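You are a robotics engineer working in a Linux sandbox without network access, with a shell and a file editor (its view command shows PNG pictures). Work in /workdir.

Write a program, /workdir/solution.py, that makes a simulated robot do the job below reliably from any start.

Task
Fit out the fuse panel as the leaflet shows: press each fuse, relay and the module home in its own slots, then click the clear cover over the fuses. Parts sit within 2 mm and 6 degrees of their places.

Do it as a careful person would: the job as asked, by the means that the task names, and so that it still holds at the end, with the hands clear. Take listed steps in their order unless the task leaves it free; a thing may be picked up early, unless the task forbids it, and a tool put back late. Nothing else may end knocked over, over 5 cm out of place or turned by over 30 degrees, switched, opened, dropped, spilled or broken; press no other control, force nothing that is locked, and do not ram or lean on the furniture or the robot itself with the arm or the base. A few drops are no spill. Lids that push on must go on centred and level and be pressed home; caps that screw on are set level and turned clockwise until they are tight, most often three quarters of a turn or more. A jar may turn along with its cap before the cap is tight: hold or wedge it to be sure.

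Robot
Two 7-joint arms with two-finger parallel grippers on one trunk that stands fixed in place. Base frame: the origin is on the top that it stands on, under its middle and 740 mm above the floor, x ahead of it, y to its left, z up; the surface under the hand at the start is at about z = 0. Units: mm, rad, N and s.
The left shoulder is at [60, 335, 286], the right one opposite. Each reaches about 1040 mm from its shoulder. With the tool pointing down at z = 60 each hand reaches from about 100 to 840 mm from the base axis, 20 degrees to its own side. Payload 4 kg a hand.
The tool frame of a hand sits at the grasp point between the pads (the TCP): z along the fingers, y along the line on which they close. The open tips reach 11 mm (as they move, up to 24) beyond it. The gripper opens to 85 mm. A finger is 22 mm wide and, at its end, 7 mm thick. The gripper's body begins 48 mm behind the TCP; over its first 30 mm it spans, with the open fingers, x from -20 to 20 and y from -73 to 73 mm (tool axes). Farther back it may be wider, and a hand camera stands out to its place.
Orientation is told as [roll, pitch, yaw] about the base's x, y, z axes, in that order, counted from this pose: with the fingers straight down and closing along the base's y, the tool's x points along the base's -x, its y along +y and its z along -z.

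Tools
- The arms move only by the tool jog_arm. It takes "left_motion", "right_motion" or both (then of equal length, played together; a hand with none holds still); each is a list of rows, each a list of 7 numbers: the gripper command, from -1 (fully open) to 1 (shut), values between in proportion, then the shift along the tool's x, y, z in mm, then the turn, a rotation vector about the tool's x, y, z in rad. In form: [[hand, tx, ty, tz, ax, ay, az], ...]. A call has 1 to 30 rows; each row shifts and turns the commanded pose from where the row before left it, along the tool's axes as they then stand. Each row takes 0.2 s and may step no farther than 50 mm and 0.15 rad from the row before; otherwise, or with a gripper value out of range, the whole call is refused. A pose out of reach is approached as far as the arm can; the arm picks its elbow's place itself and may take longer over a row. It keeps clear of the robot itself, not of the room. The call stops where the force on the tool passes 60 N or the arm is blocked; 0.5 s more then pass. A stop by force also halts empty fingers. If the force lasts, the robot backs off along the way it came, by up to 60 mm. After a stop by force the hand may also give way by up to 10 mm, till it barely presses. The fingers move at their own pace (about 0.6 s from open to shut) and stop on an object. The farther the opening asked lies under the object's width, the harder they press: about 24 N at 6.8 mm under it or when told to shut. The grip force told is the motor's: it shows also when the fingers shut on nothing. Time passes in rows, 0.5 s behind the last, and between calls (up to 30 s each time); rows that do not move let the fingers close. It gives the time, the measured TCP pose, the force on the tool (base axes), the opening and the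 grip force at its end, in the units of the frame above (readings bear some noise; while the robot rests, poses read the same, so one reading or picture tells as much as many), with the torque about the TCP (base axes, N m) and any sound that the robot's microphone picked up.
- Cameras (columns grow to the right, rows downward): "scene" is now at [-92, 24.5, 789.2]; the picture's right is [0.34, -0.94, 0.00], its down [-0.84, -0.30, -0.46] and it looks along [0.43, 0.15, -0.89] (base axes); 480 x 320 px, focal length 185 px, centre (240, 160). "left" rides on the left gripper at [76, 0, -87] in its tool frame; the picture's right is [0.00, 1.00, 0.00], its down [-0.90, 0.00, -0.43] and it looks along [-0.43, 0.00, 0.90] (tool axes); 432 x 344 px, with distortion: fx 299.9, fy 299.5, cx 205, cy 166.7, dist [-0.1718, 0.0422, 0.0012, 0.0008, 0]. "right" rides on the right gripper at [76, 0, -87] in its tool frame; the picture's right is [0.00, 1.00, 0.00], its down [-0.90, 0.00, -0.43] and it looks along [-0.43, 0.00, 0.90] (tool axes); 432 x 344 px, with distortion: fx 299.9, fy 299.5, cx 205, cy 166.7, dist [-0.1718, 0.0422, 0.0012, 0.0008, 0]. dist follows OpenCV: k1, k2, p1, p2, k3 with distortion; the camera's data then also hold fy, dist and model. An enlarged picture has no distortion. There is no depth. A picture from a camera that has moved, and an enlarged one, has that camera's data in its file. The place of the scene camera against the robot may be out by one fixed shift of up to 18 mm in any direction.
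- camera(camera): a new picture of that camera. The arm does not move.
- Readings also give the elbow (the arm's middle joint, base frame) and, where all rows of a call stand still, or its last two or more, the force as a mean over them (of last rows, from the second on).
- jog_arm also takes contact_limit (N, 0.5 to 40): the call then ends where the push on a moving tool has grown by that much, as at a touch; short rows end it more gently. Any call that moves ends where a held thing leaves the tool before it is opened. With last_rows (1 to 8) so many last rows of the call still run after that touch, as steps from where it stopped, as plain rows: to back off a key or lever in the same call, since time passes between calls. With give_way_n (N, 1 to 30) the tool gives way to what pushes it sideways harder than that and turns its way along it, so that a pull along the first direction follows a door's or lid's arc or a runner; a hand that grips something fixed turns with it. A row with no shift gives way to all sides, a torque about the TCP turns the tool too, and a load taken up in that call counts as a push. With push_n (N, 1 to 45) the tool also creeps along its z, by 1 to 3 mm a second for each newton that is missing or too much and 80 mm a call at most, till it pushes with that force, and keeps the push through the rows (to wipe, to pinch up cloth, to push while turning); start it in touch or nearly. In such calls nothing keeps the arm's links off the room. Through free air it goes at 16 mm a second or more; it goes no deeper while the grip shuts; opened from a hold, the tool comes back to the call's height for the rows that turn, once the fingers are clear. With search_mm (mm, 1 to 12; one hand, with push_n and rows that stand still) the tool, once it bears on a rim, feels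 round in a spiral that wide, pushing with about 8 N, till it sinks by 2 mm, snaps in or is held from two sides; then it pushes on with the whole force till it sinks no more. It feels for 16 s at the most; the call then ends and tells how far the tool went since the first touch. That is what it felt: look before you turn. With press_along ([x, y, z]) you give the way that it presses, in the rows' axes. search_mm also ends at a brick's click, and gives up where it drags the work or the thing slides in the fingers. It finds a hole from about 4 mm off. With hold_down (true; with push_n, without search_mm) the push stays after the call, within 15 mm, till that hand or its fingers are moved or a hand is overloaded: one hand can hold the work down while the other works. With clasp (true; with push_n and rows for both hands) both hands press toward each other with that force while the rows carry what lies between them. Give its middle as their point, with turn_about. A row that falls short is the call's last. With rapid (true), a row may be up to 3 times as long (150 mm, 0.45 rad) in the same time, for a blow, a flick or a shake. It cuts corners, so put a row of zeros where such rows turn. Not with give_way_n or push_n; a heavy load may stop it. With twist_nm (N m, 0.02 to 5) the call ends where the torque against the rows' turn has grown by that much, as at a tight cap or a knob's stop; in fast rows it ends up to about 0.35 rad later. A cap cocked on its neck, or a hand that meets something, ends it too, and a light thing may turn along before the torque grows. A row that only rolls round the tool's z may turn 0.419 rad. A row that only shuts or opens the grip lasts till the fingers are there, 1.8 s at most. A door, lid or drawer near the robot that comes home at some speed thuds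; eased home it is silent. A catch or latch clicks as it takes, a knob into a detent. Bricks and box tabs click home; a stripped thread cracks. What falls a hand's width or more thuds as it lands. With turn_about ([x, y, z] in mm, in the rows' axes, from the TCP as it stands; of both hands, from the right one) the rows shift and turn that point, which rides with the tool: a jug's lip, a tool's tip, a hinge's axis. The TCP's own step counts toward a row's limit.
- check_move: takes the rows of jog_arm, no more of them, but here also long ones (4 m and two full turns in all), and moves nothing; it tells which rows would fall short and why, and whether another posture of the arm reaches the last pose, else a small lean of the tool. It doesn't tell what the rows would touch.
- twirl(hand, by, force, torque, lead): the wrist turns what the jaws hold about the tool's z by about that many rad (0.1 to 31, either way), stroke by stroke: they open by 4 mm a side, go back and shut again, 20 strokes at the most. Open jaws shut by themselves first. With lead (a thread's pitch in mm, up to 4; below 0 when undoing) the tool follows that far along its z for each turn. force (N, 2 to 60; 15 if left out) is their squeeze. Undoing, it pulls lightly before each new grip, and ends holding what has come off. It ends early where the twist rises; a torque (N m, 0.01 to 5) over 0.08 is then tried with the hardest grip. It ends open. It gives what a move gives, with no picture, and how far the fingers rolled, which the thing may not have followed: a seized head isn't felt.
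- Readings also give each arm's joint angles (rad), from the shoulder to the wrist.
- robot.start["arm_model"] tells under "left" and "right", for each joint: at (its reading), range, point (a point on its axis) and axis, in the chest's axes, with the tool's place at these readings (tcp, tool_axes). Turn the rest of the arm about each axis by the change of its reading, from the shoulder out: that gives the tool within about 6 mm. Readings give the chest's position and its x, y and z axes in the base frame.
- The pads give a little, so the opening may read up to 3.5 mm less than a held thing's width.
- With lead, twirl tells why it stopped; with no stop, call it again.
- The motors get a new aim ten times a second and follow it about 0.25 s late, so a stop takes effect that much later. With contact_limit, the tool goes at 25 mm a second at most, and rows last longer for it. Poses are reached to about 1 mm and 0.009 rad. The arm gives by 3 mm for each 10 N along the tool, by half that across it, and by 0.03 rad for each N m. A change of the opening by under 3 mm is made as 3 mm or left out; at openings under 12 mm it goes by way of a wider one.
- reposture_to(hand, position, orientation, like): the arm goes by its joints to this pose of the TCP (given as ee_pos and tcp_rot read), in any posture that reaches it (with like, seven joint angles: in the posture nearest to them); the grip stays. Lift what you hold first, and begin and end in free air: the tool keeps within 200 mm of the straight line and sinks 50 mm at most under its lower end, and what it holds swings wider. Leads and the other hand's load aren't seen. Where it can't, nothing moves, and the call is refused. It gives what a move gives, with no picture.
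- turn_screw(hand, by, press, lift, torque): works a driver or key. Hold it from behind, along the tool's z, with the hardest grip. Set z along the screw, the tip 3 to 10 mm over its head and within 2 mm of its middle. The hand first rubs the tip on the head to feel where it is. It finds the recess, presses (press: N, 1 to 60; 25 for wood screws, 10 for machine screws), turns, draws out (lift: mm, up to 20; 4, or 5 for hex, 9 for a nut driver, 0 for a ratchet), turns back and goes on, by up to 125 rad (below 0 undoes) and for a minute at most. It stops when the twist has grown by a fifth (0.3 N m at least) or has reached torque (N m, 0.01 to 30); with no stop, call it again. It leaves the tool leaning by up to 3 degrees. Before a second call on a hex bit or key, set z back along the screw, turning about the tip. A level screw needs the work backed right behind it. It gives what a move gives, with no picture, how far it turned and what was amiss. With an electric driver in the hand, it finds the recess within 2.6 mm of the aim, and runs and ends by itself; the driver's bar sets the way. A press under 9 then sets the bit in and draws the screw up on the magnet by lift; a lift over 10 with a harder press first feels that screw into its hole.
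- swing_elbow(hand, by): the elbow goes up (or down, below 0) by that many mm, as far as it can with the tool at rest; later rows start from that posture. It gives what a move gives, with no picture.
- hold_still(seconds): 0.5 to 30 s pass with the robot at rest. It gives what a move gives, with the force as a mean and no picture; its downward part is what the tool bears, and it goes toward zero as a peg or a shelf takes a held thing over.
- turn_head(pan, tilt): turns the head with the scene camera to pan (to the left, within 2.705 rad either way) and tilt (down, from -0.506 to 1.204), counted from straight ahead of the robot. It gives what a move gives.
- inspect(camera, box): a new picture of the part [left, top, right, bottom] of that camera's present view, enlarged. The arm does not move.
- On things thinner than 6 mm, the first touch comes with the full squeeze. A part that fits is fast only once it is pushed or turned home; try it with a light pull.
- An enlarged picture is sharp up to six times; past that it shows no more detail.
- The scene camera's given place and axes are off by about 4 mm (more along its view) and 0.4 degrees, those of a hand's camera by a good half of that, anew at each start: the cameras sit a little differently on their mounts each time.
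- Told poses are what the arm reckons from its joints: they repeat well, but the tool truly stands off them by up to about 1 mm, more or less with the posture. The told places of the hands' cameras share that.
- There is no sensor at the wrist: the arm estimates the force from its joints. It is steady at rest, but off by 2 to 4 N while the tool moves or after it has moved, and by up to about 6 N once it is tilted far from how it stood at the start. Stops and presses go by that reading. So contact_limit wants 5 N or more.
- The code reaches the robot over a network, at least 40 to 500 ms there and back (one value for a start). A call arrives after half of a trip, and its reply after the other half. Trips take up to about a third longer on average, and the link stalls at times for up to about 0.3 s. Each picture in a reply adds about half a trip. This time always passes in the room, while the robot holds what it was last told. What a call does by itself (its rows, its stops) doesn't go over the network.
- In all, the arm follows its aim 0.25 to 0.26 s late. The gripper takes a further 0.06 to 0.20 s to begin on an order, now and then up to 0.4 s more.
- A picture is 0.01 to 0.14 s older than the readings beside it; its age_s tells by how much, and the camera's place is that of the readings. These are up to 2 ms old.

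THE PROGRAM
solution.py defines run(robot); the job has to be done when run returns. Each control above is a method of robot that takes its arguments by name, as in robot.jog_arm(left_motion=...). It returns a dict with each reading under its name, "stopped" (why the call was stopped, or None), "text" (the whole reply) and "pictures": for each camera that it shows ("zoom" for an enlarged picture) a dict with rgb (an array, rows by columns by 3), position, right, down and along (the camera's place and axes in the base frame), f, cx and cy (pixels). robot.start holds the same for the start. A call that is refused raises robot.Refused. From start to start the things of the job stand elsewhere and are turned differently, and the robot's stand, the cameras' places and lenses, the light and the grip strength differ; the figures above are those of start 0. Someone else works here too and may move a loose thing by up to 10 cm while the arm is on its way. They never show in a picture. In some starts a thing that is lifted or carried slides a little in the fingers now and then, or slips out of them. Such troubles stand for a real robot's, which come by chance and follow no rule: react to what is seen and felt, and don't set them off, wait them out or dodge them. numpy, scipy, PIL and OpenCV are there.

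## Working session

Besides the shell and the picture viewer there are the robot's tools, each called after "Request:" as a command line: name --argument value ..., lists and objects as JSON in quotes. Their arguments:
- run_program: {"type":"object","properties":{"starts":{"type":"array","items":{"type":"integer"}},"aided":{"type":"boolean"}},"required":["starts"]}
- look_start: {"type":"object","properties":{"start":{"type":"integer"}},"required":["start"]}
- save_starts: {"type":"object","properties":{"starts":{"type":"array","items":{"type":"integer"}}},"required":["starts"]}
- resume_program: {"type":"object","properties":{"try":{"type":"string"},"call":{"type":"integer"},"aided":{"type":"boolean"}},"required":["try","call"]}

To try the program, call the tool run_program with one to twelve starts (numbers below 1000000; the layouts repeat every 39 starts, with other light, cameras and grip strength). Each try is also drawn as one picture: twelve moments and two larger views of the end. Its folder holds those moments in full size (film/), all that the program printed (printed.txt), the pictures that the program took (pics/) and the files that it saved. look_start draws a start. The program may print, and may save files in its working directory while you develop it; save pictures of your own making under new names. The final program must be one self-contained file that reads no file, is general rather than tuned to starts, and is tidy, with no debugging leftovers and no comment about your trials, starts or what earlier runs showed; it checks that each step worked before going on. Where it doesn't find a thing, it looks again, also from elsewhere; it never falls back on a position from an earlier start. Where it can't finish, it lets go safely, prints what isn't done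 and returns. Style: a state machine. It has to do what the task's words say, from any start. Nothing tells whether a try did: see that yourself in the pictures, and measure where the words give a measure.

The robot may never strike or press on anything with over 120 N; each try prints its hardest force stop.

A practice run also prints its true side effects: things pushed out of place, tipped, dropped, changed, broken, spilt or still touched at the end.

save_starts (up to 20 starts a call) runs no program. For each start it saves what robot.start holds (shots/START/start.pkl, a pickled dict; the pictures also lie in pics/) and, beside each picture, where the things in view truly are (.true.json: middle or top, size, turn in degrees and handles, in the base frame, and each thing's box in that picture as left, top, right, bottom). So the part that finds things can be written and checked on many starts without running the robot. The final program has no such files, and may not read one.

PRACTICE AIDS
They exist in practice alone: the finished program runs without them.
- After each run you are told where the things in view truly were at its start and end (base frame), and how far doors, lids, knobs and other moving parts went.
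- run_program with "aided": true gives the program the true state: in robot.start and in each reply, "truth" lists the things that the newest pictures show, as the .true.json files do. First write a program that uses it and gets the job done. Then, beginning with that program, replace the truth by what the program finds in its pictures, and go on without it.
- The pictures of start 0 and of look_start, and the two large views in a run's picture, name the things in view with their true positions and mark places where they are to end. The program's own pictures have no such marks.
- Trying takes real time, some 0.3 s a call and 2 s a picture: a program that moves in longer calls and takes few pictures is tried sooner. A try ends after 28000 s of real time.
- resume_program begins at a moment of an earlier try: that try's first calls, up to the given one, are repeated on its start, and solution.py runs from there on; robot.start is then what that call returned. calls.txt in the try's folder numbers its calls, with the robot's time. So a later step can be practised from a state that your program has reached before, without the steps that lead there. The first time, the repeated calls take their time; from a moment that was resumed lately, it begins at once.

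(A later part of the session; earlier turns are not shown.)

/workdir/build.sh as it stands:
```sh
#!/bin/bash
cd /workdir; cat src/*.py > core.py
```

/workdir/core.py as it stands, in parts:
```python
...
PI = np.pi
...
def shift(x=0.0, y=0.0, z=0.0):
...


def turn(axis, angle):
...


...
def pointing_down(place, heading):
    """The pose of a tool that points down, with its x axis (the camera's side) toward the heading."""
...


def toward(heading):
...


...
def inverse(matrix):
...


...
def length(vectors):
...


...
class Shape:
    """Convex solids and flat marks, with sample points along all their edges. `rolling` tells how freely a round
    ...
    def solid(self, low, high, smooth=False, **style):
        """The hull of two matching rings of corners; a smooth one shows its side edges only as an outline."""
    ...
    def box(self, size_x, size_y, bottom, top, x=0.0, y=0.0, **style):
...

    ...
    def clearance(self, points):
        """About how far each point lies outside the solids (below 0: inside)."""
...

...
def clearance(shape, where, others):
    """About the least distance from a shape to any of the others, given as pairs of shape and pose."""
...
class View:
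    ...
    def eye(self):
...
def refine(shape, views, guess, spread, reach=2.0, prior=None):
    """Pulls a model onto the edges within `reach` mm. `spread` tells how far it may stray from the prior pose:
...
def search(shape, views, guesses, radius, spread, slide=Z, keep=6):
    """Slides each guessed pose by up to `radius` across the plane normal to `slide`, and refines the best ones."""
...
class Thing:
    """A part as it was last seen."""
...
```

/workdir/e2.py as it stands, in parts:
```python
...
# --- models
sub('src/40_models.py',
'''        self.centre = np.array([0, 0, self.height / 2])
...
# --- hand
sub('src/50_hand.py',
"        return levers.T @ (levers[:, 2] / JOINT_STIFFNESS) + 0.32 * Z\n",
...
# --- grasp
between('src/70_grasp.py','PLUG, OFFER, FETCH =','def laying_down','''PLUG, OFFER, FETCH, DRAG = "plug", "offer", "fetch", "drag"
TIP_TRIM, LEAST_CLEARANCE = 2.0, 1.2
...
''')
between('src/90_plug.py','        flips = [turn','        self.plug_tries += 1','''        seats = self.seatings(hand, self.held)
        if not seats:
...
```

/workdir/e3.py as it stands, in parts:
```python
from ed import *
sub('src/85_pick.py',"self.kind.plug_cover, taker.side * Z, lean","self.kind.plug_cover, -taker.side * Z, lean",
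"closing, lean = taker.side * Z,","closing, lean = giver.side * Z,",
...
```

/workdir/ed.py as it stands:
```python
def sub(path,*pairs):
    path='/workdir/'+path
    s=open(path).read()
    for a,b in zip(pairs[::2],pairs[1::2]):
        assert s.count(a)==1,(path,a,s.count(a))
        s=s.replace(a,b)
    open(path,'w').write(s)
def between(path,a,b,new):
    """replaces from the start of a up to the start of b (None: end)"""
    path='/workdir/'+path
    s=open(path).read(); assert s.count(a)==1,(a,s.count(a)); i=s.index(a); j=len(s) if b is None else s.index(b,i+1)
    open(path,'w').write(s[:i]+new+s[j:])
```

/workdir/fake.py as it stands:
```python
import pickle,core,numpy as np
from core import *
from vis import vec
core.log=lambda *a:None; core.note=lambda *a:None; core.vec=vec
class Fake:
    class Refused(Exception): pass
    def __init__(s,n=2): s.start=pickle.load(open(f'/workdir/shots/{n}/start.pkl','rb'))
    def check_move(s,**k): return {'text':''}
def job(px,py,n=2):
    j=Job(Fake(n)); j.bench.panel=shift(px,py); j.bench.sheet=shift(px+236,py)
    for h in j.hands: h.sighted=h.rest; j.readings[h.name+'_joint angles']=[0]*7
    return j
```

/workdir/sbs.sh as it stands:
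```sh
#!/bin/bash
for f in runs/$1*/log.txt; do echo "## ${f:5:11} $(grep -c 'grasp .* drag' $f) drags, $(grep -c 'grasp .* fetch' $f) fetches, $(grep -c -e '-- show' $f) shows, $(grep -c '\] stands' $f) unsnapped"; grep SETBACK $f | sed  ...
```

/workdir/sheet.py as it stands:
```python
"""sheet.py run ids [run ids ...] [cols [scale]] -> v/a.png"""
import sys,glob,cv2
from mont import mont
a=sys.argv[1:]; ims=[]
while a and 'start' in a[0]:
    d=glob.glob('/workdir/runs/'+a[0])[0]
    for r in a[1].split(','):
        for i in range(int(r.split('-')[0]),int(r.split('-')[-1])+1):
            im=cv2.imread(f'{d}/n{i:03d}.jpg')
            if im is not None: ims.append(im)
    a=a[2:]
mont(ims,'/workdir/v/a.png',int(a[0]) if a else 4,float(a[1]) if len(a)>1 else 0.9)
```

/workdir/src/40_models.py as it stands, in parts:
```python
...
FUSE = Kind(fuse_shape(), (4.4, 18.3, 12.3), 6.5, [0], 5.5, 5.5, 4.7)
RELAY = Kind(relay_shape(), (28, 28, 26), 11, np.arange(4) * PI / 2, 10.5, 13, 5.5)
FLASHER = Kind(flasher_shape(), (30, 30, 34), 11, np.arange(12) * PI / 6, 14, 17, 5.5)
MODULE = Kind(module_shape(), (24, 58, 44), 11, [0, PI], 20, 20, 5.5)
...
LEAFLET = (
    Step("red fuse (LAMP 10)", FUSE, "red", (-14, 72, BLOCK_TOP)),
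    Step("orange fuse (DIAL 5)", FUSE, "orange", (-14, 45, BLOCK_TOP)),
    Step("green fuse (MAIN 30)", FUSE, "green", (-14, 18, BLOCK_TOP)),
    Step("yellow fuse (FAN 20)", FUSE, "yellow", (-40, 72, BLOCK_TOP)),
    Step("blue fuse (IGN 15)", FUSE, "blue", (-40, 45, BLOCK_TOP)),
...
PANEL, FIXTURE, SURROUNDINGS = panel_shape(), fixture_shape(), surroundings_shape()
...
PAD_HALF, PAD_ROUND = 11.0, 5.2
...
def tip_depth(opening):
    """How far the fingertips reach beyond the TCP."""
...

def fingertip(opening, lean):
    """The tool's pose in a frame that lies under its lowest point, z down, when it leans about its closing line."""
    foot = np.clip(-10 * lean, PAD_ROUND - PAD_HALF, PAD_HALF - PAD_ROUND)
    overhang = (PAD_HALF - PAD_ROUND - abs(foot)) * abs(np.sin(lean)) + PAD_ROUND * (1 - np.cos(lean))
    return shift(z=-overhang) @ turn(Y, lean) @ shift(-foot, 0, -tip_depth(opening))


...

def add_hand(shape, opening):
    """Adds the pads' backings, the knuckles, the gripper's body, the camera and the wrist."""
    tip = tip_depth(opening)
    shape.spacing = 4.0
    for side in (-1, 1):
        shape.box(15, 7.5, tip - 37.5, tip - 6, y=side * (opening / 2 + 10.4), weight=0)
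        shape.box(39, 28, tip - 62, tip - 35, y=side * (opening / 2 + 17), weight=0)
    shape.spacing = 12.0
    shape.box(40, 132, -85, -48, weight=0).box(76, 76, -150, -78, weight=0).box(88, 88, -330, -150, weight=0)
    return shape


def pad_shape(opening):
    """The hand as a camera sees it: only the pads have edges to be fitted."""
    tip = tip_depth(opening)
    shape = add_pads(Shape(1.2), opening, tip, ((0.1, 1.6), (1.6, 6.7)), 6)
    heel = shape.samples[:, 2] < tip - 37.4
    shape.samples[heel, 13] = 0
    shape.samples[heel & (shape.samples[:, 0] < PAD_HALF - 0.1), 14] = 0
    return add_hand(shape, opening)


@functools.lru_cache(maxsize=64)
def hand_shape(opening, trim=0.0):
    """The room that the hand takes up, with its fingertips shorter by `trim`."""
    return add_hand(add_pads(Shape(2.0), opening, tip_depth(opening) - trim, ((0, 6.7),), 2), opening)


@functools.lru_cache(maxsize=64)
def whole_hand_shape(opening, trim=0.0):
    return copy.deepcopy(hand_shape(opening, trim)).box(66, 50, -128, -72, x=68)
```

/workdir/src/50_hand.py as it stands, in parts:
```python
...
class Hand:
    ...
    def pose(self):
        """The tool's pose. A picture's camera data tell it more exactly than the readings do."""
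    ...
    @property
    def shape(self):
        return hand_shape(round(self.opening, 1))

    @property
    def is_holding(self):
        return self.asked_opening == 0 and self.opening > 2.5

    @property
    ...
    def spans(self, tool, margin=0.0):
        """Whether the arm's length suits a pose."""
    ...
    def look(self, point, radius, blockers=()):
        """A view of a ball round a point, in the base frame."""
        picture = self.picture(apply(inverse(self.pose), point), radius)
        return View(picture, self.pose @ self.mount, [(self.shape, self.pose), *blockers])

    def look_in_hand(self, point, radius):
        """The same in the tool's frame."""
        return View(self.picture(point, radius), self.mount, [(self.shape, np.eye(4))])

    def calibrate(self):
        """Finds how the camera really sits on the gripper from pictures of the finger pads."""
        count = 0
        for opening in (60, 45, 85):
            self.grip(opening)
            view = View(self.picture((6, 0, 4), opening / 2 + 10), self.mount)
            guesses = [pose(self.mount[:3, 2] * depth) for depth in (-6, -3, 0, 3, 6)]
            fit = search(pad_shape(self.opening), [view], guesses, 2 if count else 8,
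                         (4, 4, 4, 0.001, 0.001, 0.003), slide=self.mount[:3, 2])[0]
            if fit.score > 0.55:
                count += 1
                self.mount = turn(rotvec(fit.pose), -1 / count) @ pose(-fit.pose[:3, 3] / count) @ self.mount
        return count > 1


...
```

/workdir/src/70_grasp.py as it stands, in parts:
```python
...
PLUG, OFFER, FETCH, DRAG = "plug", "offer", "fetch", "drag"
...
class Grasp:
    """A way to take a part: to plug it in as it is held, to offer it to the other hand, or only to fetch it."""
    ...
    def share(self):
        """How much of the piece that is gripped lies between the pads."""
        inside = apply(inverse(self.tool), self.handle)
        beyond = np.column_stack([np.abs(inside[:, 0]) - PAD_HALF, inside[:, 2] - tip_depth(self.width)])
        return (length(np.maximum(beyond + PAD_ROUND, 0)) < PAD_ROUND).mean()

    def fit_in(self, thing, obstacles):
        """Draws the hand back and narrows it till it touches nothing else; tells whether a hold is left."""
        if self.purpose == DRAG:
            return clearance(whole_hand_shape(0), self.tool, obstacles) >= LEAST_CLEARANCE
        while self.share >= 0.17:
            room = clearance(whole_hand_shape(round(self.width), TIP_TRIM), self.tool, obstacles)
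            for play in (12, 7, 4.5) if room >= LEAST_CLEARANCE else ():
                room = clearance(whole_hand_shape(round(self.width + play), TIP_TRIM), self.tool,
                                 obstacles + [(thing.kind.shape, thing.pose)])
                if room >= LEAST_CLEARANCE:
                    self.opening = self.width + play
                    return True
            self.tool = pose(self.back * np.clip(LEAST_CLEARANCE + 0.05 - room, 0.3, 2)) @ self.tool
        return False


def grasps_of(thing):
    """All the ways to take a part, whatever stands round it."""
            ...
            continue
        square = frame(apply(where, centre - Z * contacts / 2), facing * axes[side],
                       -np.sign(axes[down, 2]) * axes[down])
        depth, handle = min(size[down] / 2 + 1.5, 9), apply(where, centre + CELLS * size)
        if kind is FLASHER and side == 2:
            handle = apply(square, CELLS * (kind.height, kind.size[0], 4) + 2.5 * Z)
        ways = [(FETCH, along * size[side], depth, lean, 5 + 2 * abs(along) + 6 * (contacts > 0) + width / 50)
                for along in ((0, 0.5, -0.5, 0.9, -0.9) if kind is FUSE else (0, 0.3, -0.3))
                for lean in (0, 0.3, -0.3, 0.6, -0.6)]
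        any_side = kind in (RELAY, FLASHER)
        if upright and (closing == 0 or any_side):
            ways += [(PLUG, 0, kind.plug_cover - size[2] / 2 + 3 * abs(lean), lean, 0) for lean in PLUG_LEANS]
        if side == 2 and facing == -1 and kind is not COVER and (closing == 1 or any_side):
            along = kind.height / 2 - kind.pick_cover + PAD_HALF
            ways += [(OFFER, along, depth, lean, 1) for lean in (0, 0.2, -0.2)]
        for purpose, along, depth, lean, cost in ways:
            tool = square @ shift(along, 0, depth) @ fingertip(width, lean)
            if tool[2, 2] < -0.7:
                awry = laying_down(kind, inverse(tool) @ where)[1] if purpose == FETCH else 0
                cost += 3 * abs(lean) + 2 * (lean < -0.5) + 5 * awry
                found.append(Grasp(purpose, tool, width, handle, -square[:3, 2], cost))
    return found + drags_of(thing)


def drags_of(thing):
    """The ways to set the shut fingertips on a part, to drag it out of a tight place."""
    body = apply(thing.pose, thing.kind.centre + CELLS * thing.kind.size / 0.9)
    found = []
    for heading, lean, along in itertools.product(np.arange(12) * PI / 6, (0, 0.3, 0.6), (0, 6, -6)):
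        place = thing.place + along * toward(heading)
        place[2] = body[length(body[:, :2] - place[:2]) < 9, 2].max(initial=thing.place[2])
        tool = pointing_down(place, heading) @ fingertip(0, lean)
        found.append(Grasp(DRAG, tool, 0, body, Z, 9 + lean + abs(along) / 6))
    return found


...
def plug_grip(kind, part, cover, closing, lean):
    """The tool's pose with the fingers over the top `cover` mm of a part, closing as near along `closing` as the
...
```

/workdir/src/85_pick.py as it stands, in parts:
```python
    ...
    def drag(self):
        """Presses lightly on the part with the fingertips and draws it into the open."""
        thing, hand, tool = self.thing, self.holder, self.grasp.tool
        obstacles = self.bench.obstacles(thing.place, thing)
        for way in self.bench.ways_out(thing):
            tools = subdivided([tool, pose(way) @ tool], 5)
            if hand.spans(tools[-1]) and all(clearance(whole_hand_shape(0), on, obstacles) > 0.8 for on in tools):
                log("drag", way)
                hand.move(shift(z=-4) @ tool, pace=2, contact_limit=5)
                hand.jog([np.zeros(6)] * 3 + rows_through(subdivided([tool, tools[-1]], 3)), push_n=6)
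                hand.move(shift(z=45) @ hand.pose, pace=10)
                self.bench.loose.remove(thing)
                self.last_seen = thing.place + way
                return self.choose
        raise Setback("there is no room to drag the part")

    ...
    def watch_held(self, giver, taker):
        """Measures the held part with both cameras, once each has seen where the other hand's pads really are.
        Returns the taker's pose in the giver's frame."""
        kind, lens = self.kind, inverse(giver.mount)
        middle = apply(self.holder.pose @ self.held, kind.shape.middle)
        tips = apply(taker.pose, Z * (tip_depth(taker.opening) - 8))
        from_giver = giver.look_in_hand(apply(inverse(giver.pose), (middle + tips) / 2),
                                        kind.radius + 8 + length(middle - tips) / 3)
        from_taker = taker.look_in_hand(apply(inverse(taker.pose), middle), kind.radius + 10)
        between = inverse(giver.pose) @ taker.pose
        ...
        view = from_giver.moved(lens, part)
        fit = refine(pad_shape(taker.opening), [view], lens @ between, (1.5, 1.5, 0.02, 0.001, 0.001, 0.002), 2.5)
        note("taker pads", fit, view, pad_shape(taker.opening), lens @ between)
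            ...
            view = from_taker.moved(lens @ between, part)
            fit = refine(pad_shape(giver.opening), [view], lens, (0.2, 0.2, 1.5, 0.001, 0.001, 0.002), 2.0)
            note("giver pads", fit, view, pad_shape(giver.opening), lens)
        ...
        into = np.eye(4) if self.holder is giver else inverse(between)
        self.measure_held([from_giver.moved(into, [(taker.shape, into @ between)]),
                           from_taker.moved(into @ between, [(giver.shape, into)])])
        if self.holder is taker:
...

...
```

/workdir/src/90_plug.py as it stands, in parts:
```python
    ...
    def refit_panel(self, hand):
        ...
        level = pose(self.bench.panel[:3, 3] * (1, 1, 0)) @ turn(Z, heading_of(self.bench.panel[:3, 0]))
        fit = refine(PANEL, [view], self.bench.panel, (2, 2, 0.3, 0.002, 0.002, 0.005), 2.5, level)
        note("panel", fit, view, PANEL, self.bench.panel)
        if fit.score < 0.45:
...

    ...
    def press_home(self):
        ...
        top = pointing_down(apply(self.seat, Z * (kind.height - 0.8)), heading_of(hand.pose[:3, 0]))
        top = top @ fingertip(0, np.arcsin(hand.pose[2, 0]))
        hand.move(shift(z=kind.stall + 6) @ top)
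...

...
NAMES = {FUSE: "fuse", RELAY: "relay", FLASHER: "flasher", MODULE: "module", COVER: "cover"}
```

View /workdir/v/a.png

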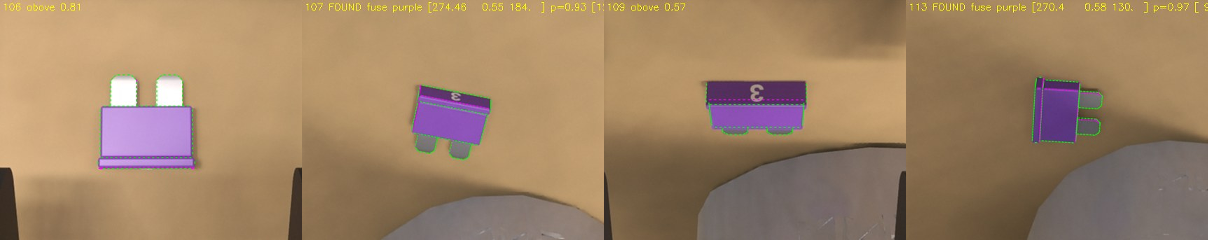

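```bash
cd /workdir && python - <<'E'
import re,glob,collections,numpy as np
S=collections.defaultdict(list)
for d in sorted(glob.glob('/workdir/runs/02[2-4]_start*')):
    g=None
    for l in open(d+'/log.txt'):
        if '=====' in l: name=l
        m=re.search(r'grasp \w+ (\w+) (\S+) (\S+)',l)
        if m: g=m.groups()
        m=re.search(r'\] width (\S+) \[[^\]]*\] \S+ \[([^\]]*)\]',l)
        if m and g[2]=='18.3': S[g[0],g[1]].append((float(m[1])>10,float(m[2].split()[2])))
for k,v in sorted(S.items()):
    v=np.array(v); print(k,len(v),'held',int(v[:,0].sum()),'dz',np.median(v[:,1]).round(2),v[:,1].std().round(2))
E
python sheet.py 024_start19 122,123 2 0.8
```

```text
('fetch', '10.42') 1 held 0 dz -2.76 0.0
('fetch', '5.37') 14 held 13 dz -0.72 0.61
('fetch', '6.27') 15 held 15 dz -1.64 0.42
('fetch', '7.17') 9 held 9 dz -0.88 0.69
('fetch', '7.27') 1 held 1 dz -1.84 0.0
('fetch', '7.77') 1 held 1 dz -2.01 0.0
('fetch', '8.17') 3 held 1 dz -1.54 0.45
('fetch', '8.37') 2 held 2 dz -1.25 0.72
('fetch', '9.17') 1 held 1 dz -1.56 0.0
('offer', '1') 122 held 121 dz -0.68 0.28
('offer', '1.6') 18 held 14 dz -1.42 0.54
```

View /workdir/v/a.png

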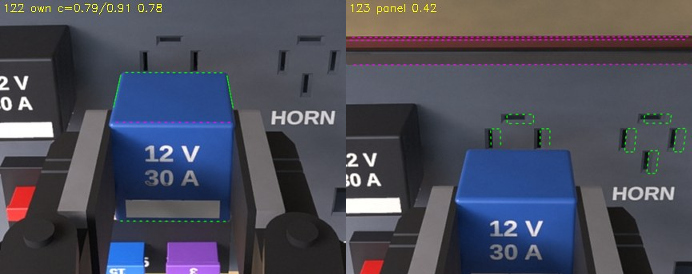

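```bash
cd /workdir; python - <<'E'
from ed import *
between('src/40_models.py','def fingertip','def add_hand','''def fingertip(opening, lean, onto=16):
    """The tool's pose in a frame that lies under its lowest point, z down, when it leans about its closing line. The
    frame moves from the pads' middle toward their lower corner by `onto` mm for each rad of lean."""
    foot = np.clip(-onto * lean, -PAD_HALF, PAD_HALF)
    overhang = (PAD_HALF - abs(foot)) * abs(np.sin(lean))
    return shift(z=-overhang) @ turn(Y, lean) @ shift(-foot, 0, -tip_depth(opening))


''')
between('src/40_models.py','def pad_shape','@functools.lru_cache(maxsize=64)\ndef whole','''def pad_shape(opening):
    """The hand as a camera sees it: only the pads have edges to be fitted."""
    tip, shape = tip_depth(opening), Shape(1.2)
    arc = [(PAD_HALF + PAD_ROUND * (np.cos(a) - 1), tip + PAD_ROUND * (np.sin(a) - 1))
           for a in np.linspace(0, PI / 2, 7)]
    outline = [(PAD_HALF, tip - 37.45)] + arc + [(-x, z) for x, z in arc[::-1]] + [(-PAD_HALF, tip - 37.45)]
    for side, layer in itertools.product((-1, 1), ((0.1, 1.6), (1.6, 6.7))):
        shape.solid(*([(x, side * (opening / 2 + depth), z) for x, z in outline] for depth in layer), smooth=True)
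    heel = shape.samples[:, 2] < tip - 37.4
    shape.samples[heel, 13] = 0
    shape.samples[heel & (shape.samples[:, 0] < PAD_HALF - 0.1), 14] = 0
    return add_hand(shape, opening)


@functools.lru_cache(maxsize=64)
def hand_shape(opening, trim=0.0):
    """The room that the hand takes up, with its fingertips shorter by `trim`."""
    tip, shape = tip_depth(opening), Shape(2.0)
    for side in (-1, 1):
        shape.box(2 * PAD_HALF, 6.7, tip - 37.45, tip - trim, y=side * (opening / 2 + 3.35))
    return add_hand(shape, opening)


''')
sub('src/50_hand.py','''    def shape(self):
        return hand_shape(round(self.opening, 1))
''','''    def shape(self):
        return hand_shape(round(self.opening, 1))

    @property
    def looks(self):
        return pad_shape(round(self.opening, 1))
''','[(self.shape, self.pose), *blockers]','[(self.looks, self.pose), *blockers]','[(self.shape, np.eye(4))])','[(self.looks, np.eye(4))])','search(pad_shape(self.opening), [view]','search(self.looks, [view]')
sub('src/40_models.py','def pad_shape','@functools.lru_cache(maxsize=64)\ndef pad_shape')
sub('src/85_pick.py','refine(pad_shape(taker.opening), [view]','refine(taker.looks, [view]','refine(pad_shape(giver.opening), [view]','refine(giver.looks, [view]',
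 '[(taker.shape, into @ between)]','[(taker.looks, into @ between)]','[(giver.shape, into)])])','[(giver.looks, into)])])',
 'push_n=6)','push_n=6,\n                         press_along=[float(value) for value in -tool[2, :3]])')
sub('src/70_grasp.py','''        beyond = np.column_stack([np.abs(inside[:, 0]) - PAD_HALF, inside[:, 2] - tip_depth(self.width)])
        return (length(np.maximum(beyond + PAD_ROUND, 0)) < PAD_ROUND).mean()
''','''        return ((np.abs(inside[:, 0]) < PAD_HALF - 0.3) & (inside[:, 2] < tip_depth(self.width) - 1)).mean()
''','for lean in (0, 0.3, -0.3, 0.6, -0.6)]','for lean in (0, 0.3, -0.3, 0.6, -0.55, 0.78)]',
'''            ways += [(OFFER, along, depth, lean, 1) for lean in (0, 0.2, -0.2)]''','''            ways += [(OFFER, along, depth, lean, 1) for lean in ((0,) if kind is FUSE else (0, 0.2, -0.2))]''',
'''    for heading, lean, along in itertools.product(np.arange(12) * PI / 6, (0, 0.3, 0.6), (0, 6, -6)):
        place = thing.place + along * toward(heading)
        place[2] = body[length(body[:, :2] - place[:2]) < 9, 2].max(initial=thing.place[2])
        tool = pointing_down(place, heading) @ fingertip(0, lean)
        found.append(Grasp(DRAG, tool, 0, body, Z, 9 + lean + abs(along) / 6))
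''','''    for heading, lean, along in itertools.product(np.arange(12) * PI / 6, (0, 0.3, 0.6, 0.85, -0.5), (0, 1, -1)):
        place = thing.place + along * (3.5 if lean else 9) * toward(heading)
        place[2] = body[length(body[:, :2] - place[:2]) < (6 if lean else 11), 2].max(initial=thing.place[2])
        tool = pointing_down(place, heading) @ fingertip(0, lean, 50)
        found.append(Grasp(DRAG, tool, 0, body, Z, 9 + abs(lean) + abs(along)))
''','''cost += 3 * abs(lean) + 2 * (lean < -0.5) + 5 * awry''','''cost += 3 * abs(lean) + 2 * (lean < -0.5 or lean > 0.7) + 5 * awry''')
sub('src/90_plug.py','top @ fingertip(0, np.arcsin(hand.pose[2, 0]))','top @ fingertip(0, np.arcsin(hand.pose[2, 0]), 50)',
'''        fit = refine(PANEL, [view], self.bench.panel, (2, 2, 0.3, 0.002, 0.002, 0.005), 2.5, level)
''','''        fit = max((refine(PANEL, [view], shift(x, y) @ self.bench.panel, (2, 2, 0.3, 0.002, 0.002, 0.005), 2.0, level)
                   for x, y in itertools.product((0, -2, 2), repeat=2)), key=lambda fit: fit.merit)
''')
E
./build.sh; python - <<'E'
from fake import *
j=job(274,138); j.step=LEAFLET[3]
for kind in (FUSE,RELAY,FLASHER,MODULE):
  th=Thing(kind,'red',shift(400,300,kind.size[0]/2+.3)@turn(Y,PI/2)@pose(-kind.centre))
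  for g in [g for g in grasps_of(th) if g.purpose==OFFER][:3]:
    g.fit_in(th,j.bench.tall_obstacles); held=inverse(g.tool)@th.pose
    r=[]
    for lean in (0,0.25,.4):
        for cover in np.arange(20,0,-0.1):
            grip=plug_grip(kind,held,cover,Z,lean)
            if clearance(hand_shape(round(kind.size[0])),grip,[(hand_shape(round(g.width,1)),np.eye(4))])>1.0: break
        r.append(float(round(cover,1)))
    print(NAMES[kind],round(held[2,2],2),round(g.share,2),r)
th=Thing(FUSE,'red',shift(400,300,2.5)@turn(Y,PI/2)@pose(-FUSE.centre))
print(sorted({(round(float(g.cost),1),round(float(g.tool[2,0]),2),float(round(g.share,2))) for g in grasps_of(th) if g.purpose==FETCH and g.width==18.3 and g.fit_in(th,j.bench.tall_obstacles)}))
for place,hd in (((99,382,2.5),.9),((125,361,2.5),0),((110,335,2.5),0),((57,0,2.5),0),((0,60,2.5),0)):
  th=Thing(FUSE,'red',pose(place)@turn(Z,hd)@turn(Y,PI/2)@pose(-FUSE.centre))
  print(place,sorted({(h.name[0],g.purpose,round(float(g.tool[2,0]),2)) for g in grasps_of(th) for h in j.hands if h.spans(g.tool) and g.fit_in(th,j.bench.tall_obstacles)}))
E
```

```text
fuse 0.0 0.4 [5.8, 9.8, 11.3]
relay 0.0 0.32 [20.0, 19.6, 20.0]
relay -0.2 0.27 [20.0, 17.0, 19.2]
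relay 0.2 0.3 [20.0, 20.0, 20.0]
flasher 0.0 0.4 [20.0, 20.0, 20.0]
flasher -0.2 0.32 [20.0, 20.0, 20.0]
flasher 0.2 0.49 [20.0, 20.0, 20.0]
module 0.0 0.32 [20.0, 20.0, 20.0]
module -0.2 0.32 [20.0, 20.0, 20.0]
module 0.2 0.37 [20.0, 20.0, 20.0]
[(5.4, 0.0, 1.0), (6.3, -0.3, 0.57), (6.3, 0.3, 0.57), (6.4, 0.0, 0.9), (7.2, 0.0, 0.5), (7.2, 0.56, 0.32), (7.3, -0.3, 0.18), (7.3, -0.3, 0.44), (7.3, 0.3, 0.18), (7.3, 0.3, 0.44), (8.2, 0.56, 0.2), (9.0, -0.52, 0.35), (9.7, 0.7, 0.29), (10.0, -0.52, 0.23), (10.7, 0.7, 0.18)]
(99, 382, 2.5) [('l', 'drag', 0.75), ('l', 'fetch', 0.7)]
(125, 361, 2.5) [('l', 'drag', 0.75), ('l', 'fetch', 0.7), ('r', 'drag', 0.75), ('r', 'fetch', -0.3)]
(110, 335, 2.5) []
(57, 0, 2.5) []
(0, 60, 2.5) []
```

```bash
cd /workdir && python - <<'E'
from ed import *
sub('src/70_grasp.py','while self.share >= 0.17:','while self.share >= 0.22:')
E
./build.sh
```

```text
(no output)
```

Request:
run_program --starts '[41,43,55,56,57,42]' --aided true

```text
start 41: the program ran to its end; ended at 1074 s after 798 calls; force stops 0; side effects: none; picture: runs/025_start41/film.png
truly, at the start (base frame, mm): green fuse middle [369.0, 376.0, 2.0], turned -158.0 degrees; blue fuse middle [455.0, 449.0, 2.0], turned 116.0 degrees; black relay middle [279.0, 25.0, 14.0], turned 12.0 degrees; blue relay middle [396.0, 300.0, 14.0], turned -153.0 degrees; black relay middle [208.0, 0.0, 14.0], turned -164.0 degrees; flasher relay middle [142.0, 123.0, 15.0], turned 160.0 degrees; ignition module middle [451.0, 167.0, 12.0], turned 99.0 degrees; ignition holder middle [377.0, 148.0, 7.0], turned -90.0 degrees; red banded input gear middle [312.0, -52.0, 10.0], turned -90.0 degrees; input shaft middle [442.0, -125.0, 59.0], turned -90.0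 degrees; fuse panel leaflet middle [605.0, 333.0, 133.0], turned -89.0 degrees; relay holder middle [264.0, 138.0, 7.0], turned -90.0 degrees; yellow banded input gear middle [357.0, -117.0, 10.0], turned -90.0 degrees; output shaft middle [442.0, -179.0, 59.0], turned -90.0 degrees; blue banded input gear middle [267.0, -122.0, 10.0], turned -90.0 degrees; shaft block middle [442.0, -152.0, 12.0], turned -90.0 degrees
truly, at the end (base frame, mm): orange fuse middle [260.0, 383.0, 32.0], turned 90.0 degrees; green fuse middle [260.0, 356.0, 32.0], turned 90.0 degrees; blue fuse middle [234.0, 383.0, 32.0], turned 90.0 degrees; purple fuse middle [234.0, 356.0, 32.0], turned 90.0 degrees; black relay middle [307.0, 410.0, 30.0], turned -90.0 degrees; blue relay middle [307.0, 364.0, 30.0], turned -90.0 degrees; black relay middle [307.0, 318.0, 30.0], turned -91.0 degrees; flasher relay middle [307.0, 268.0, 34.0], turned -90.0 degrees; ignition module middle [249.0, 282.0, 39.0], turned -90.0 degrees; fuse cover middle [245.0, 383.0, 40.0], turned -90.0 degrees; fuse holder middle [268.0, 533.0, 7.0], turned -90.0 degrees; yellow banded output gear middle [272.0, -612.0, 10.0], turned -90.0 degrees; blue banded output gear middle [267.0, -507.0, 10.0], turned -90.0 degrees; white banded output gear middle [372.0, -517.0, 10.0], turned -90.0 degrees; bearing plate middle [462.0, -536.0, 6.0], turned -90.0 degrees
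The fuse panel is fitted out.

start 43: the program ran to its end; ended at 1947 s after 1332 calls; force stops 0; side effects: none; picture: runs/025_start43/film.png
truly, at the start (base frame, mm): red fuse middle [358.0, 293.0, 2.0], turned -28.0 degrees; black relay middle [84.0, -39.0, 14.0], turned 50.0 degrees; blue relay middle [327.0, -190.0, 14.0], turned -87.0 degrees; black relay middle [55.0, -142.0, 14.0], turned 51.0 degrees; flasher relay middle [401.0, 3.0, 15.0], turned -115.0 degrees; ignition module middle [317.0, 77.0, 12.0], turned 85.0 degrees; fuse cover middle [350.0, 193.0, 18.0], turned 73.0 degrees; fuse panel leaflet middle [552.0, 135.0, 133.0], turned -88.0 degrees; fuse holder middle [218.0, 283.0, 7.0], turned -90.0 degrees; ignition holder middle [327.0, -102.0, 7.0], turned -90.0 degrees; relay holder middle [214.0, -112.0, 7.0], turned -90.0 degrees; input shaft middle [392.0, -375.0, 59.0], turned -90.0 degrees; red banded input gear middle [262.0, -302.0, 10.0], turned -90.0 degrees
truly, at the end (base frame, mm): red fuse middle [210.0, 160.0, 32.0], turned 90.0 degrees; orange fuse middle [210.0, 133.0, 32.0], turned 90.0 degrees; green fuse middle [210.0, 106.0, 32.0], turned 90.0 degrees; black relay middle [257.0, 68.0, 30.0], turned -91.0 degrees; blue relay middle [257.0, 114.0, 30.0], turned -90.0 degrees; black relay middle [257.0, 160.0, 30.0], turned -90.0 degrees; flasher relay middle [257.0, 18.0, 34.0], turned -89.0 degrees; ignition module middle [199.0, 32.0, 39.0], turned -90.0 degrees; fuse cover middle [349.0, 199.0, 18.0], turned 75.0 degrees; output shaft middle [392.0, -429.0, 59.0], turned -90.0 degrees; large knurled nut middle [382.0, -517.0, 8.0], turned 180.0 degrees; input shaft middle [392.0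, -375.0, 59.0], turned -90.0 degrees; ball bearing middle [297.0, -447.0, 5.0], turned -90.0 degrees; ball bearing middle [222.0, -447.0, 5.0], turned -90.0 degrees; gearbox leaflet middle [580.0, -592.0, 133.0], turned -90.0 degrees; shaft block middle [392.0, -402.0, 12.0], turned -90.0 degrees
Not done: yellow fuse (FAN 20), fuse cover

start 55: the program ran to its end; ended at 1601 s after 1113 calls; force stops 0; side effects: none; picture: runs/025_start55/film.png
truly, at the start (base frame, mm): red fuse middle [302.0, 130.0, 8.0], turned 16.0 degrees; orange fuse middle [498.0, 261.0, 2.0], turned -117.0 degrees; blue fuse middle [381.0, 304.0, 2.0], turned -137.0 degrees; purple fuse middle [363.0, 423.0, 2.0], turned -26.0 degrees; black relay middle [466.0, 174.0, 14.0], turned -88.0 degrees; blue relay middle [455.0, 106.0, 14.0], turned 74.0 degrees; black relay middle [95.0, 102.0, 14.0], turned 77.0 degrees; flasher relay middle [470.0, 319.0, 15.0], turned -54.0 degrees; ignition module middle [387.0, 250.0, 12.0], turned -175.0 degrees; ignition holder middle [377.0, 48.0, 7.0], turned -90.0 degrees; relay holder middle [264.0, 38.0, 7.0], turned -90.0 degrees; red banded input gear middle [312.0, -152.0, 10.0], turned -90.0 degrees; input shaft middle [442.0, -225.0, 59.0], turned -90.0 degrees; fuse panel leaflet middle [622.0, 195.0, 133.0], turned -92.0 degrees; yellow banded input gear middle [357.0, -217.0, 10.0], turned -90.0 degrees; fuse holder middle [268.0, 433.0, 7.0], turned -90.0 degrees
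truly, at the end (base frame, mm): orange fuse middle [260.0, 283.0, 32.0], turned 90.0 degrees; blue fuse middle [234.0, 283.0, 32.0], turned 90.0 degrees; purple fuse middle [234.0, 256.0, 32.0], turned 90.0 degrees; black relay middle [307.0, 218.0, 30.0], turned -90.0 degrees; blue relay middle [307.0, 264.0, 30.0], turned -90.0 degrees; black relay middle [307.0, 310.0, 30.0], turned -90.0 degrees; flasher relay middle [307.0, 168.0, 34.0], turned -91.0 degrees; ignition module middle [249.0, 182.0, 39.0], turned -90.0 degrees; blue banded output gear middle [267.0, -607.0, 10.0], turned -90.0 degrees; white banded output gear middle [372.0, -617.0, 10.0], turned -90.0 degrees; fuse holder middle [268.0, 433.0, 7.0], turned -90.0 degrees; yellow banded output gear middle [272.0, -712.0, 10.0], turned -90.0 degrees; bearing plate middle [462.0, -636.0, 6.0], turned -90.0 degrees; large knurled nut middle [432.0, -367.0, 8.0], turned 180.0 degrees; output shaft middle [442.0, -279.0, 59.0], turned -90.0 degrees; gearbox leaflet middle [631.0, -442.0, 133.0], turned -90.0 degrees
Not done: yellow fuse (FAN 20), fuse cover

start 56: the program ran to its end; ended at 1143 s after 894 calls; force stops 0; side effects: none; picture: runs/025_start56/film.png
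truly, at the start (base frame, mm): orange fuse middle [401.0, 104.0, 2.0], turned 59.0 degrees; yellow fuse middle [418.0, 382.0, 2.0], turned 75.0 degrees; blue fuse middle [290.0, 481.0, 2.0], turned 38.0 degrees; black relay middle [383.0, 33.0, 14.0], turned -154.0 degrees; blue relay middle [364.0, -179.0, 14.0], turned -120.0 degrees; black relay middle [188.0, 62.0, 15.0], turned -169.0 degrees; flasher relay middle [496.0, 114.0, 15.0], turned -19.0 degrees; ignition module middle [476.0, -25.0, 12.0], turned 83.0 degrees; fuse cover middle [453.0, 204.0, 18.0], turned -92.0 degrees; ignition holder middle [377.0, -52.0, 7.0], turned -90.0 degrees; relay holder middle [264.0, -62.0, 7.0], turned -90.0 degrees; fuse panel leaflet middle [630.0, 186.0, 133.0], turned -89.0 degrees; red banded input gear middle [312.0, -252.0, 10.0], turned -90.0 degrees; input shaft middle [442.0, -325.0, 59.0], turned -90.0 degrees; yellow banded input gear middle [357.0, -317.0, 10.0], turned -90.0 degrees; blue banded input gear middle [267.0, -322.0, 10.0], turned -90.0 degrees
truly, at the end (base frame, mm): red fuse middle [260.0, 210.0, 32.0], turned -90.0 degrees; orange fuse middle [260.0, 183.0, 32.0], turned 90.0 degrees; green fuse middle [260.0, 156.0, 32.0], turned 90.0 degrees; yellow fuse middle [234.0, 210.0, 32.0], turned 90.0 degrees; blue fuse middle [234.0, 183.0, 32.0], turned 90.0 degrees; purple fuse middle [234.0, 156.0, 32.0], turned 90.0 degrees; black relay middle [307.0, 210.0, 30.0], turned -90.0 degrees; blue relay middle [307.0, 164.0, 30.0], turned -90.0 degrees; black relay middle [307.0, 118.0, 30.0], turned -89.0 degrees; flasher relay middle [307.0, 68.0, 34.0], turned -90.0 degrees; ignition module middle [249.0, 82.0, 39.0], turned -90.0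 degrees; fuse cover middle [245.0, 183.0, 40.0], turned -90.0 degrees; output shaft middle [442.0, -379.0, 59.0], turned -90.0 degrees; blue banded output gear middle [267.0, -707.0, 10.0], turned -90.0 degrees; large knurled nut middle [432.0, -467.0, 8.0], turned 180.0 degrees; white banded output gear middle [372.0, -717.0, 10.0], turned -90.0 degrees
The fuse panel is fitted out.

start 57: the program ran to its end; ended at 1394 s after 1013 calls; force stops 0; side effects: none; picture: runs/025_start57/film.png
truly, at the start (base frame, mm): green fuse middle [382.0, 461.0, 2.0], turned 134.0 degrees; yellow fuse middle [461.0, 41.0, 2.0], turned -141.0 degrees; purple fuse middle [426.0, 196.0, 2.0], turned -116.0 degrees; black relay middle [378.0, 151.0, 14.0], turned 41.0 degrees; blue relay middle [440.0, 109.0, 14.0], turned 75.0 degrees; black relay middle [243.0, -194.0, 14.0], turned -159.0 degrees; flasher relay middle [89.0, -20.0, 15.0], turned -17.0 degrees; ignition module middle [393.0, -173.0, 12.0], turned -66.0 degrees; fuse cover middle [444.0, 384.0, 18.0], turned 166.0 degrees; ignition holder middle [377.0, -52.0, 7.0], turned -90.0 degrees; relay holder middle [264.0, -62.0, 7.0], turned -90.0 degrees; fuse panel leaflet middle [604.0, 85.0, 133.0], turned -97.0 degrees; fuse holder middle [268.0, 333.0, 7.0], turned -90.0 degrees; red banded input gear middle [312.0, -252.0, 10.0], turned -90.0 degrees; input shaft middle [442.0, -325.0, 59.0], turned -90.0 degrees; yellow banded input gear middle [357.0, -317.0, 10.0], turned -90.0 degrees
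truly, at the end (base frame, mm): red fuse middle [260.0, 210.0, 32.0], turned -90.0 degrees; orange fuse middle [260.0, 183.0, 32.0], turned -90.0 degrees; green fuse middle [260.0, 156.0, 32.0], turned -90.0 degrees; blue fuse middle [234.0, 183.0, 32.0], turned 90.0 degrees; purple fuse middle [234.0, 156.0, 32.0], turned 90.0 degrees; black relay middle [307.0, 118.0, 30.0], turned -90.0 degrees; blue relay middle [307.0, 164.0, 30.0], turned -90.0 degrees; black relay middle [307.0, 210.0, 30.0], turned -90.0 degrees; flasher relay middle [307.0, 68.0, 34.0], turned -89.0 degrees; ignition module middle [249.0, 82.0, 39.0], turned -90.0 degrees; fuse cover middle [245.0, 183.0, 40.0], turned 90.0 degrees; output shaft middle [442.0, -379.0, 59.0], turned -90.0 degrees; blue banded output gear middle [267.0, -707.0, 10.0], turned -90.0 degrees; large knurled nut middle [432.0, -467.0, 8.0], turned 180.0 degrees; white banded output gear middle [372.0, -717.0, 10.0], turned -90.0 degrees; ball bearing middle [347.0, -397.0, 5.0], turned -90.0 degrees
The fuse panel is fitted out.

start 42: the program ran to its end; ended at 1302 s after 870 calls; force stops 0; side effects: none; picture: runs/025_start42/film.png
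truly, at the start (base frame, mm): orange fuse middle [413.0, 431.0, 2.0], turned 16.0 degrees; green fuse middle [231.0, 226.0, 8.0], turned 25.0 degrees; purple fuse middle [374.0, 573.0, 2.0], turned -71.0 degrees; black relay middle [444.0, 160.0, 14.0], turned 45.0 degrees; blue relay middle [429.0, 257.0, 14.0], turned -146.0 degrees; black relay middle [441.0, 95.0, 14.0], turned 78.0 degrees; flasher relay middle [142.0, 115.0, 15.0], turned 77.0 degrees; ignition module middle [429.0, 342.0, 12.0], turned 102.0 degrees; fuse cover middle [431.0, 601.0, 18.0], turned 114.0 degrees; ignition holder middle [377.0, 148.0, 7.0], turned -90.0 degrees; input shaft middle [442.0, -125.0, 59.0], turned -90.0 degrees; red banded input gear middle [312.0, -52.0, 10.0], turned -90.0 degrees; relay holder middle [264.0, 138.0, 7.0], turned -90.0 degrees; yellow banded input gear middle [357.0, -117.0, 10.0], turned -90.0 degrees; output shaft middle [442.0, -179.0, 59.0], turned -90.0 degrees; fuse panel leaflet middle [616.0, 352.0, 133.0], turned -92.0 degrees
truly, at the end (base frame, mm): red fuse middle [260.0, 410.0, 32.0], turned 90.0 degrees; orange fuse middle [260.0, 383.0, 32.0], turned -90.0 degrees; green fuse middle [260.0, 356.0, 32.0], turned 90.0 degrees; yellow fuse middle [234.0, 410.0, 32.0], turned 90.0 degrees; blue fuse middle [234.0, 383.0, 32.0], turned 90.0 degrees; purple fuse middle [234.0, 356.0, 32.0], turned 90.0 degrees; black relay middle [307.0, 318.0, 30.0], turned -90.0 degrees; blue relay middle [307.0, 364.0, 30.0], turned -90.0 degrees; black relay middle [307.0, 410.0, 30.0], turned -90.0 degrees; flasher relay middle [307.0, 268.0, 34.0], turned -90.0 degrees; ignition module middle [249.0, 282.0, 39.0], turned -90.0 degrees;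 fuse cover middle [245.0, 383.0, 40.0], turned -90.0 degrees; fuse holder middle [268.0, 533.0, 7.0], turned -90.0 degrees; yellow banded output gear middle [272.0, -612.0, 10.0], turned -90.0 degrees; blue banded output gear middle [267.0, -507.0, 10.0], turned -90.0 degrees; white banded output gear middle [372.0, -517.0, 10.0], turned -90.0 degrees
The fuse panel is fitted out.
```

```bash
cd /workdir; ./sbs.sh 025 | awk '{k=$0; sub(/^\[[0-9]*\] /,"",k); if(k==p){c++}else{if(c)print "   x" c+1; c=0; print}; p=k}'
```

```text
## 025_start41 4 drags, 3 fetches, 1 shows, 0 unsnapped
## 025_start42 1 drags, 4 fetches, 4 shows, 1 unsnapped
[199] orange fuse plug the right DROP@11
[487] purple fuse hand_over the left DROP@17
## 025_start43 8 drags, 8 fetches, 0 shows, 0 unsnapped
[713] yellow fuse approach there is no way to take the part
   x22
[1177] flasher relay hand_over the left DROP@25
[1218] flasher relay hand_over the right DROP@25
[1262] flasher relay pick the part is no longer there
## 025_start55 1 drags, 4 fetches, 0 shows, 0 unsnapped
[500] yellow fuse seek the part is nowhere to be seen
   x2
[773] purple fuse hand_over too little of the part stands out of the fingers
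   x2
## 025_start56 0 drags, 3 fetches, 3 shows, 0 unsnapped
[221] green fuse hand_over too little of the part stands out of the fingers
[316] yellow fuse plug the right DROP@3
## 025_start57 2 drags, 8 fetches, 2 shows, 0 unsnapped
[187] orange fuse show the left DROP@3
[275] green fuse hand_over the left DROP@5
[285] green fuse pick the part is no longer there
[332] green fuse hand_over the other hand did not shut on the part
[476] blue fuse hand_over the right DROP@5
[562] purple fuse hand_over the left DROP@12
[580] purple fuse pick the part did not come up with the hand
[783] black relay plug the right DROP@10
```

```bash
cd /workdir && awk '/===== yellow/{f=1} f' runs/025_start43/log.txt | grep -v -E "\] (--|no |   >|=====|unreached)" | grep -v pads| sed -e 's/  */ /g' | cut -c1-140 | head -34; echo; grep -E "yellow" runs/025_start55/log.txt | sed -e 's/  */ /g' | cut -c1-140 | head; grep -E "FOUND fuse yellow" runs/024_start16/log.txt | sed -e 's/  */ /g' | cut -c1-140 | head -2
```

```text
[663] grasp right fetch 5.37 18.3 30.3 0.9
[666] above #144 s=0.89 k=0.85 [ 0.56 0.38 -2.11 -0.19 -0.38 0.44]
[671] width 19.1 [-0.1 0.5 2.8] 42.0 [-0.02 0.16 -0.49] [ 1.46 0.63 0.04 2.13 0.03 0.39 -1.65]
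[696] FOUND fuse yellow [ 58.35 0.44 250. ] p=0.20 [ 79. 271. 3.] #149 s=0.71 k=0.77 [ 73.35 275.09 0.76 23.87 85.93 -24.99]
[697] grasp right drag 10.85 0 0.0 0.0
[700] above #150 s=0.88 k=0.92 [ 0.32 0.84 -0.29 0.05 -0.67 -0.37]
[703] drag [ 30.61 -73.91 0. ]
[713] FOUND fuse yellow [ 57.66 0.51 250. ] p=0.29 [ 75. 272. 3.] #151 s=0.69 k=0.74 [ 69.42 275.51 1.65 21.38 86.7 -22.43]
[713] SETBACK yellow fuse (FAN 20) approach there is no way to take the part
[719] FOUND fuse yellow [ 60. 0.54 253. ] p=0.30 [ 75. 273. 3.] #152 s=0.71 k=0.81 [ 70.54 276.21 3.51 20.49 84.59 -22.83]
[719] SETBACK yellow fuse (FAN 20) approach there is no way to take the part
[725] FOUND fuse yellow [ 57.45 0.56 252. ] p=0.32 [ 75. 273. 3.] #153 s=0.70 k=0.81 [ 70.15 276.18 3.32 20.43 84.88 -22.85]
[725] SETBACK yellow fuse (FAN 20) approach there is no way to take the part
[731] FOUND fuse yellow [ 56.52 0.57 241. ] p=0.32 [ 75. 273. 3.] #154 s=0.70 k=0.80 [ 70.19 276.18 3.28 20.86 84.85 -22.76]
[731] SETBACK yellow fuse (FAN 20) approach there is no way to take the part
[737] FOUND fuse yellow [ 56.43 0.54 247. ] p=0.33 [ 75. 273. 3.] #155 s=0.70 k=0.80 [ 70.1 276.19 3.22 20.59 84.77 -22.81]
[737] SETBACK yellow fuse (FAN 20) approach there is no way to take the part
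[743] FOUND fuse yellow [ 56.36 0.55 238. ] p=0.32 [ 75. 273. 3.] #156 s=0.71 k=0.80 [ 70.55 276.29 3.52 20.43 84.69 -22.85]
[743] SETBACK yellow fuse (FAN 20) approach there is no way to take the part
[749] FOUND fuse yellow [ 59.15 0.56 252. ] p=0.32 [ 75. 273. 3.] #157 s=0.71 k=0.79 [ 70.72 275.96 3.7 20.3 84.53 -22.88]
[749] SETBACK yellow fuse (FAN 20) approach there is no way to take the part
[755] FOUND fuse yellow [ 56.62 0.57 248. ] p=0.32 [ 75. 273. 3.] #158 s=0.70 k=0.81 [ 70.4 276.07 3.37 20.66 84.84 -22.75]
[755] SETBACK yellow fuse (FAN 20) approach there is no way to take the part
[761] FOUND fuse yellow [ 59.35 0.55 252. ] p=0.31 [ 75. 273. 3.] #159 s=0.70 k=0.80 [ 70.32 276.1 3.14 20.44 84.74 -22.87]
[761] SETBACK yellow fuse (FAN 20) approach there is no way to take the part
[767] FOUND fuse yellow [ 58.31 0.56 252. ] p=0.32 [ 75. 273. 3.] #160 s=0.70 k=0.81 [ 70.5 276.05 3.5 20.42 84.55 -22.87]
[767] SETBACK yellow fuse (FAN 20) approach there is no way to take the part
[773] FOUND fuse yellow [ 56.34 0.55 237. ] p=0.31 [ 75. 273. 3.] #161 s=0.70 k=0.80 [ 70.46 276.05 3.41 20.59 84.58 -22.81]
[773] SETBACK yellow fuse (FAN 20) approach there is no way to take the part
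[779] FOUND fuse yellow [ 56.44 0.56 240. ] p=0.32 [ 75. 273. 3.] #162 s=0.70 k=0.78 [ 70.55 276. 3.38 21.15 85.57 -22.46]
[779] SETBACK yellow fuse (FAN 20) approach there is no way to take the part
[785] FOUND fuse yellow [ 59.57 0.55 253. ] p=0.31 [ 75. 273. 3.] #163 s=0.70 k=0.80 [ 70.41 276.13 3.44 20.59 84.7 -22.83]
[785] SETBACK yellow fuse (FAN 20) approach there is no way to take the part
[791] FOUND fuse yellow [ 56.2 0.57 251. ] p=0.32 [ 75. 273. 3.] #164 s=0.70 k=0.80 [ 70.11 276.32 3.36 20.55 84.78 -22.84]

[304] ===== yellow fuse (FAN 20)
[500] SETBACK yellow fuse (FAN 20) seek the part is nowhere to be seen
[502] ===== yellow fuse (FAN 20)
[680] SETBACK yellow fuse (FAN 20) seek the part is nowhere to be seen
[1113] END ['yellow fuse (FAN 20)', 'fuse cover'] 1601.0 [('fuse cover', 18.0)]
[27] FOUND fuse yellow [ 51.58 0.74 230. ] p=0.82 [146. 315. 3.] #3 s=0.83 k=0.91 [147.46 321.3 3.27 78.56 61.15 -80.78]
[309] FOUND fuse yellow [ 51.57 0.77 230. ] p=0.92 [159. 258. 3.] #67 s=0.80 k=0.68 [159.71 264.77 0.52 77.73 60.41 -83.94]
```

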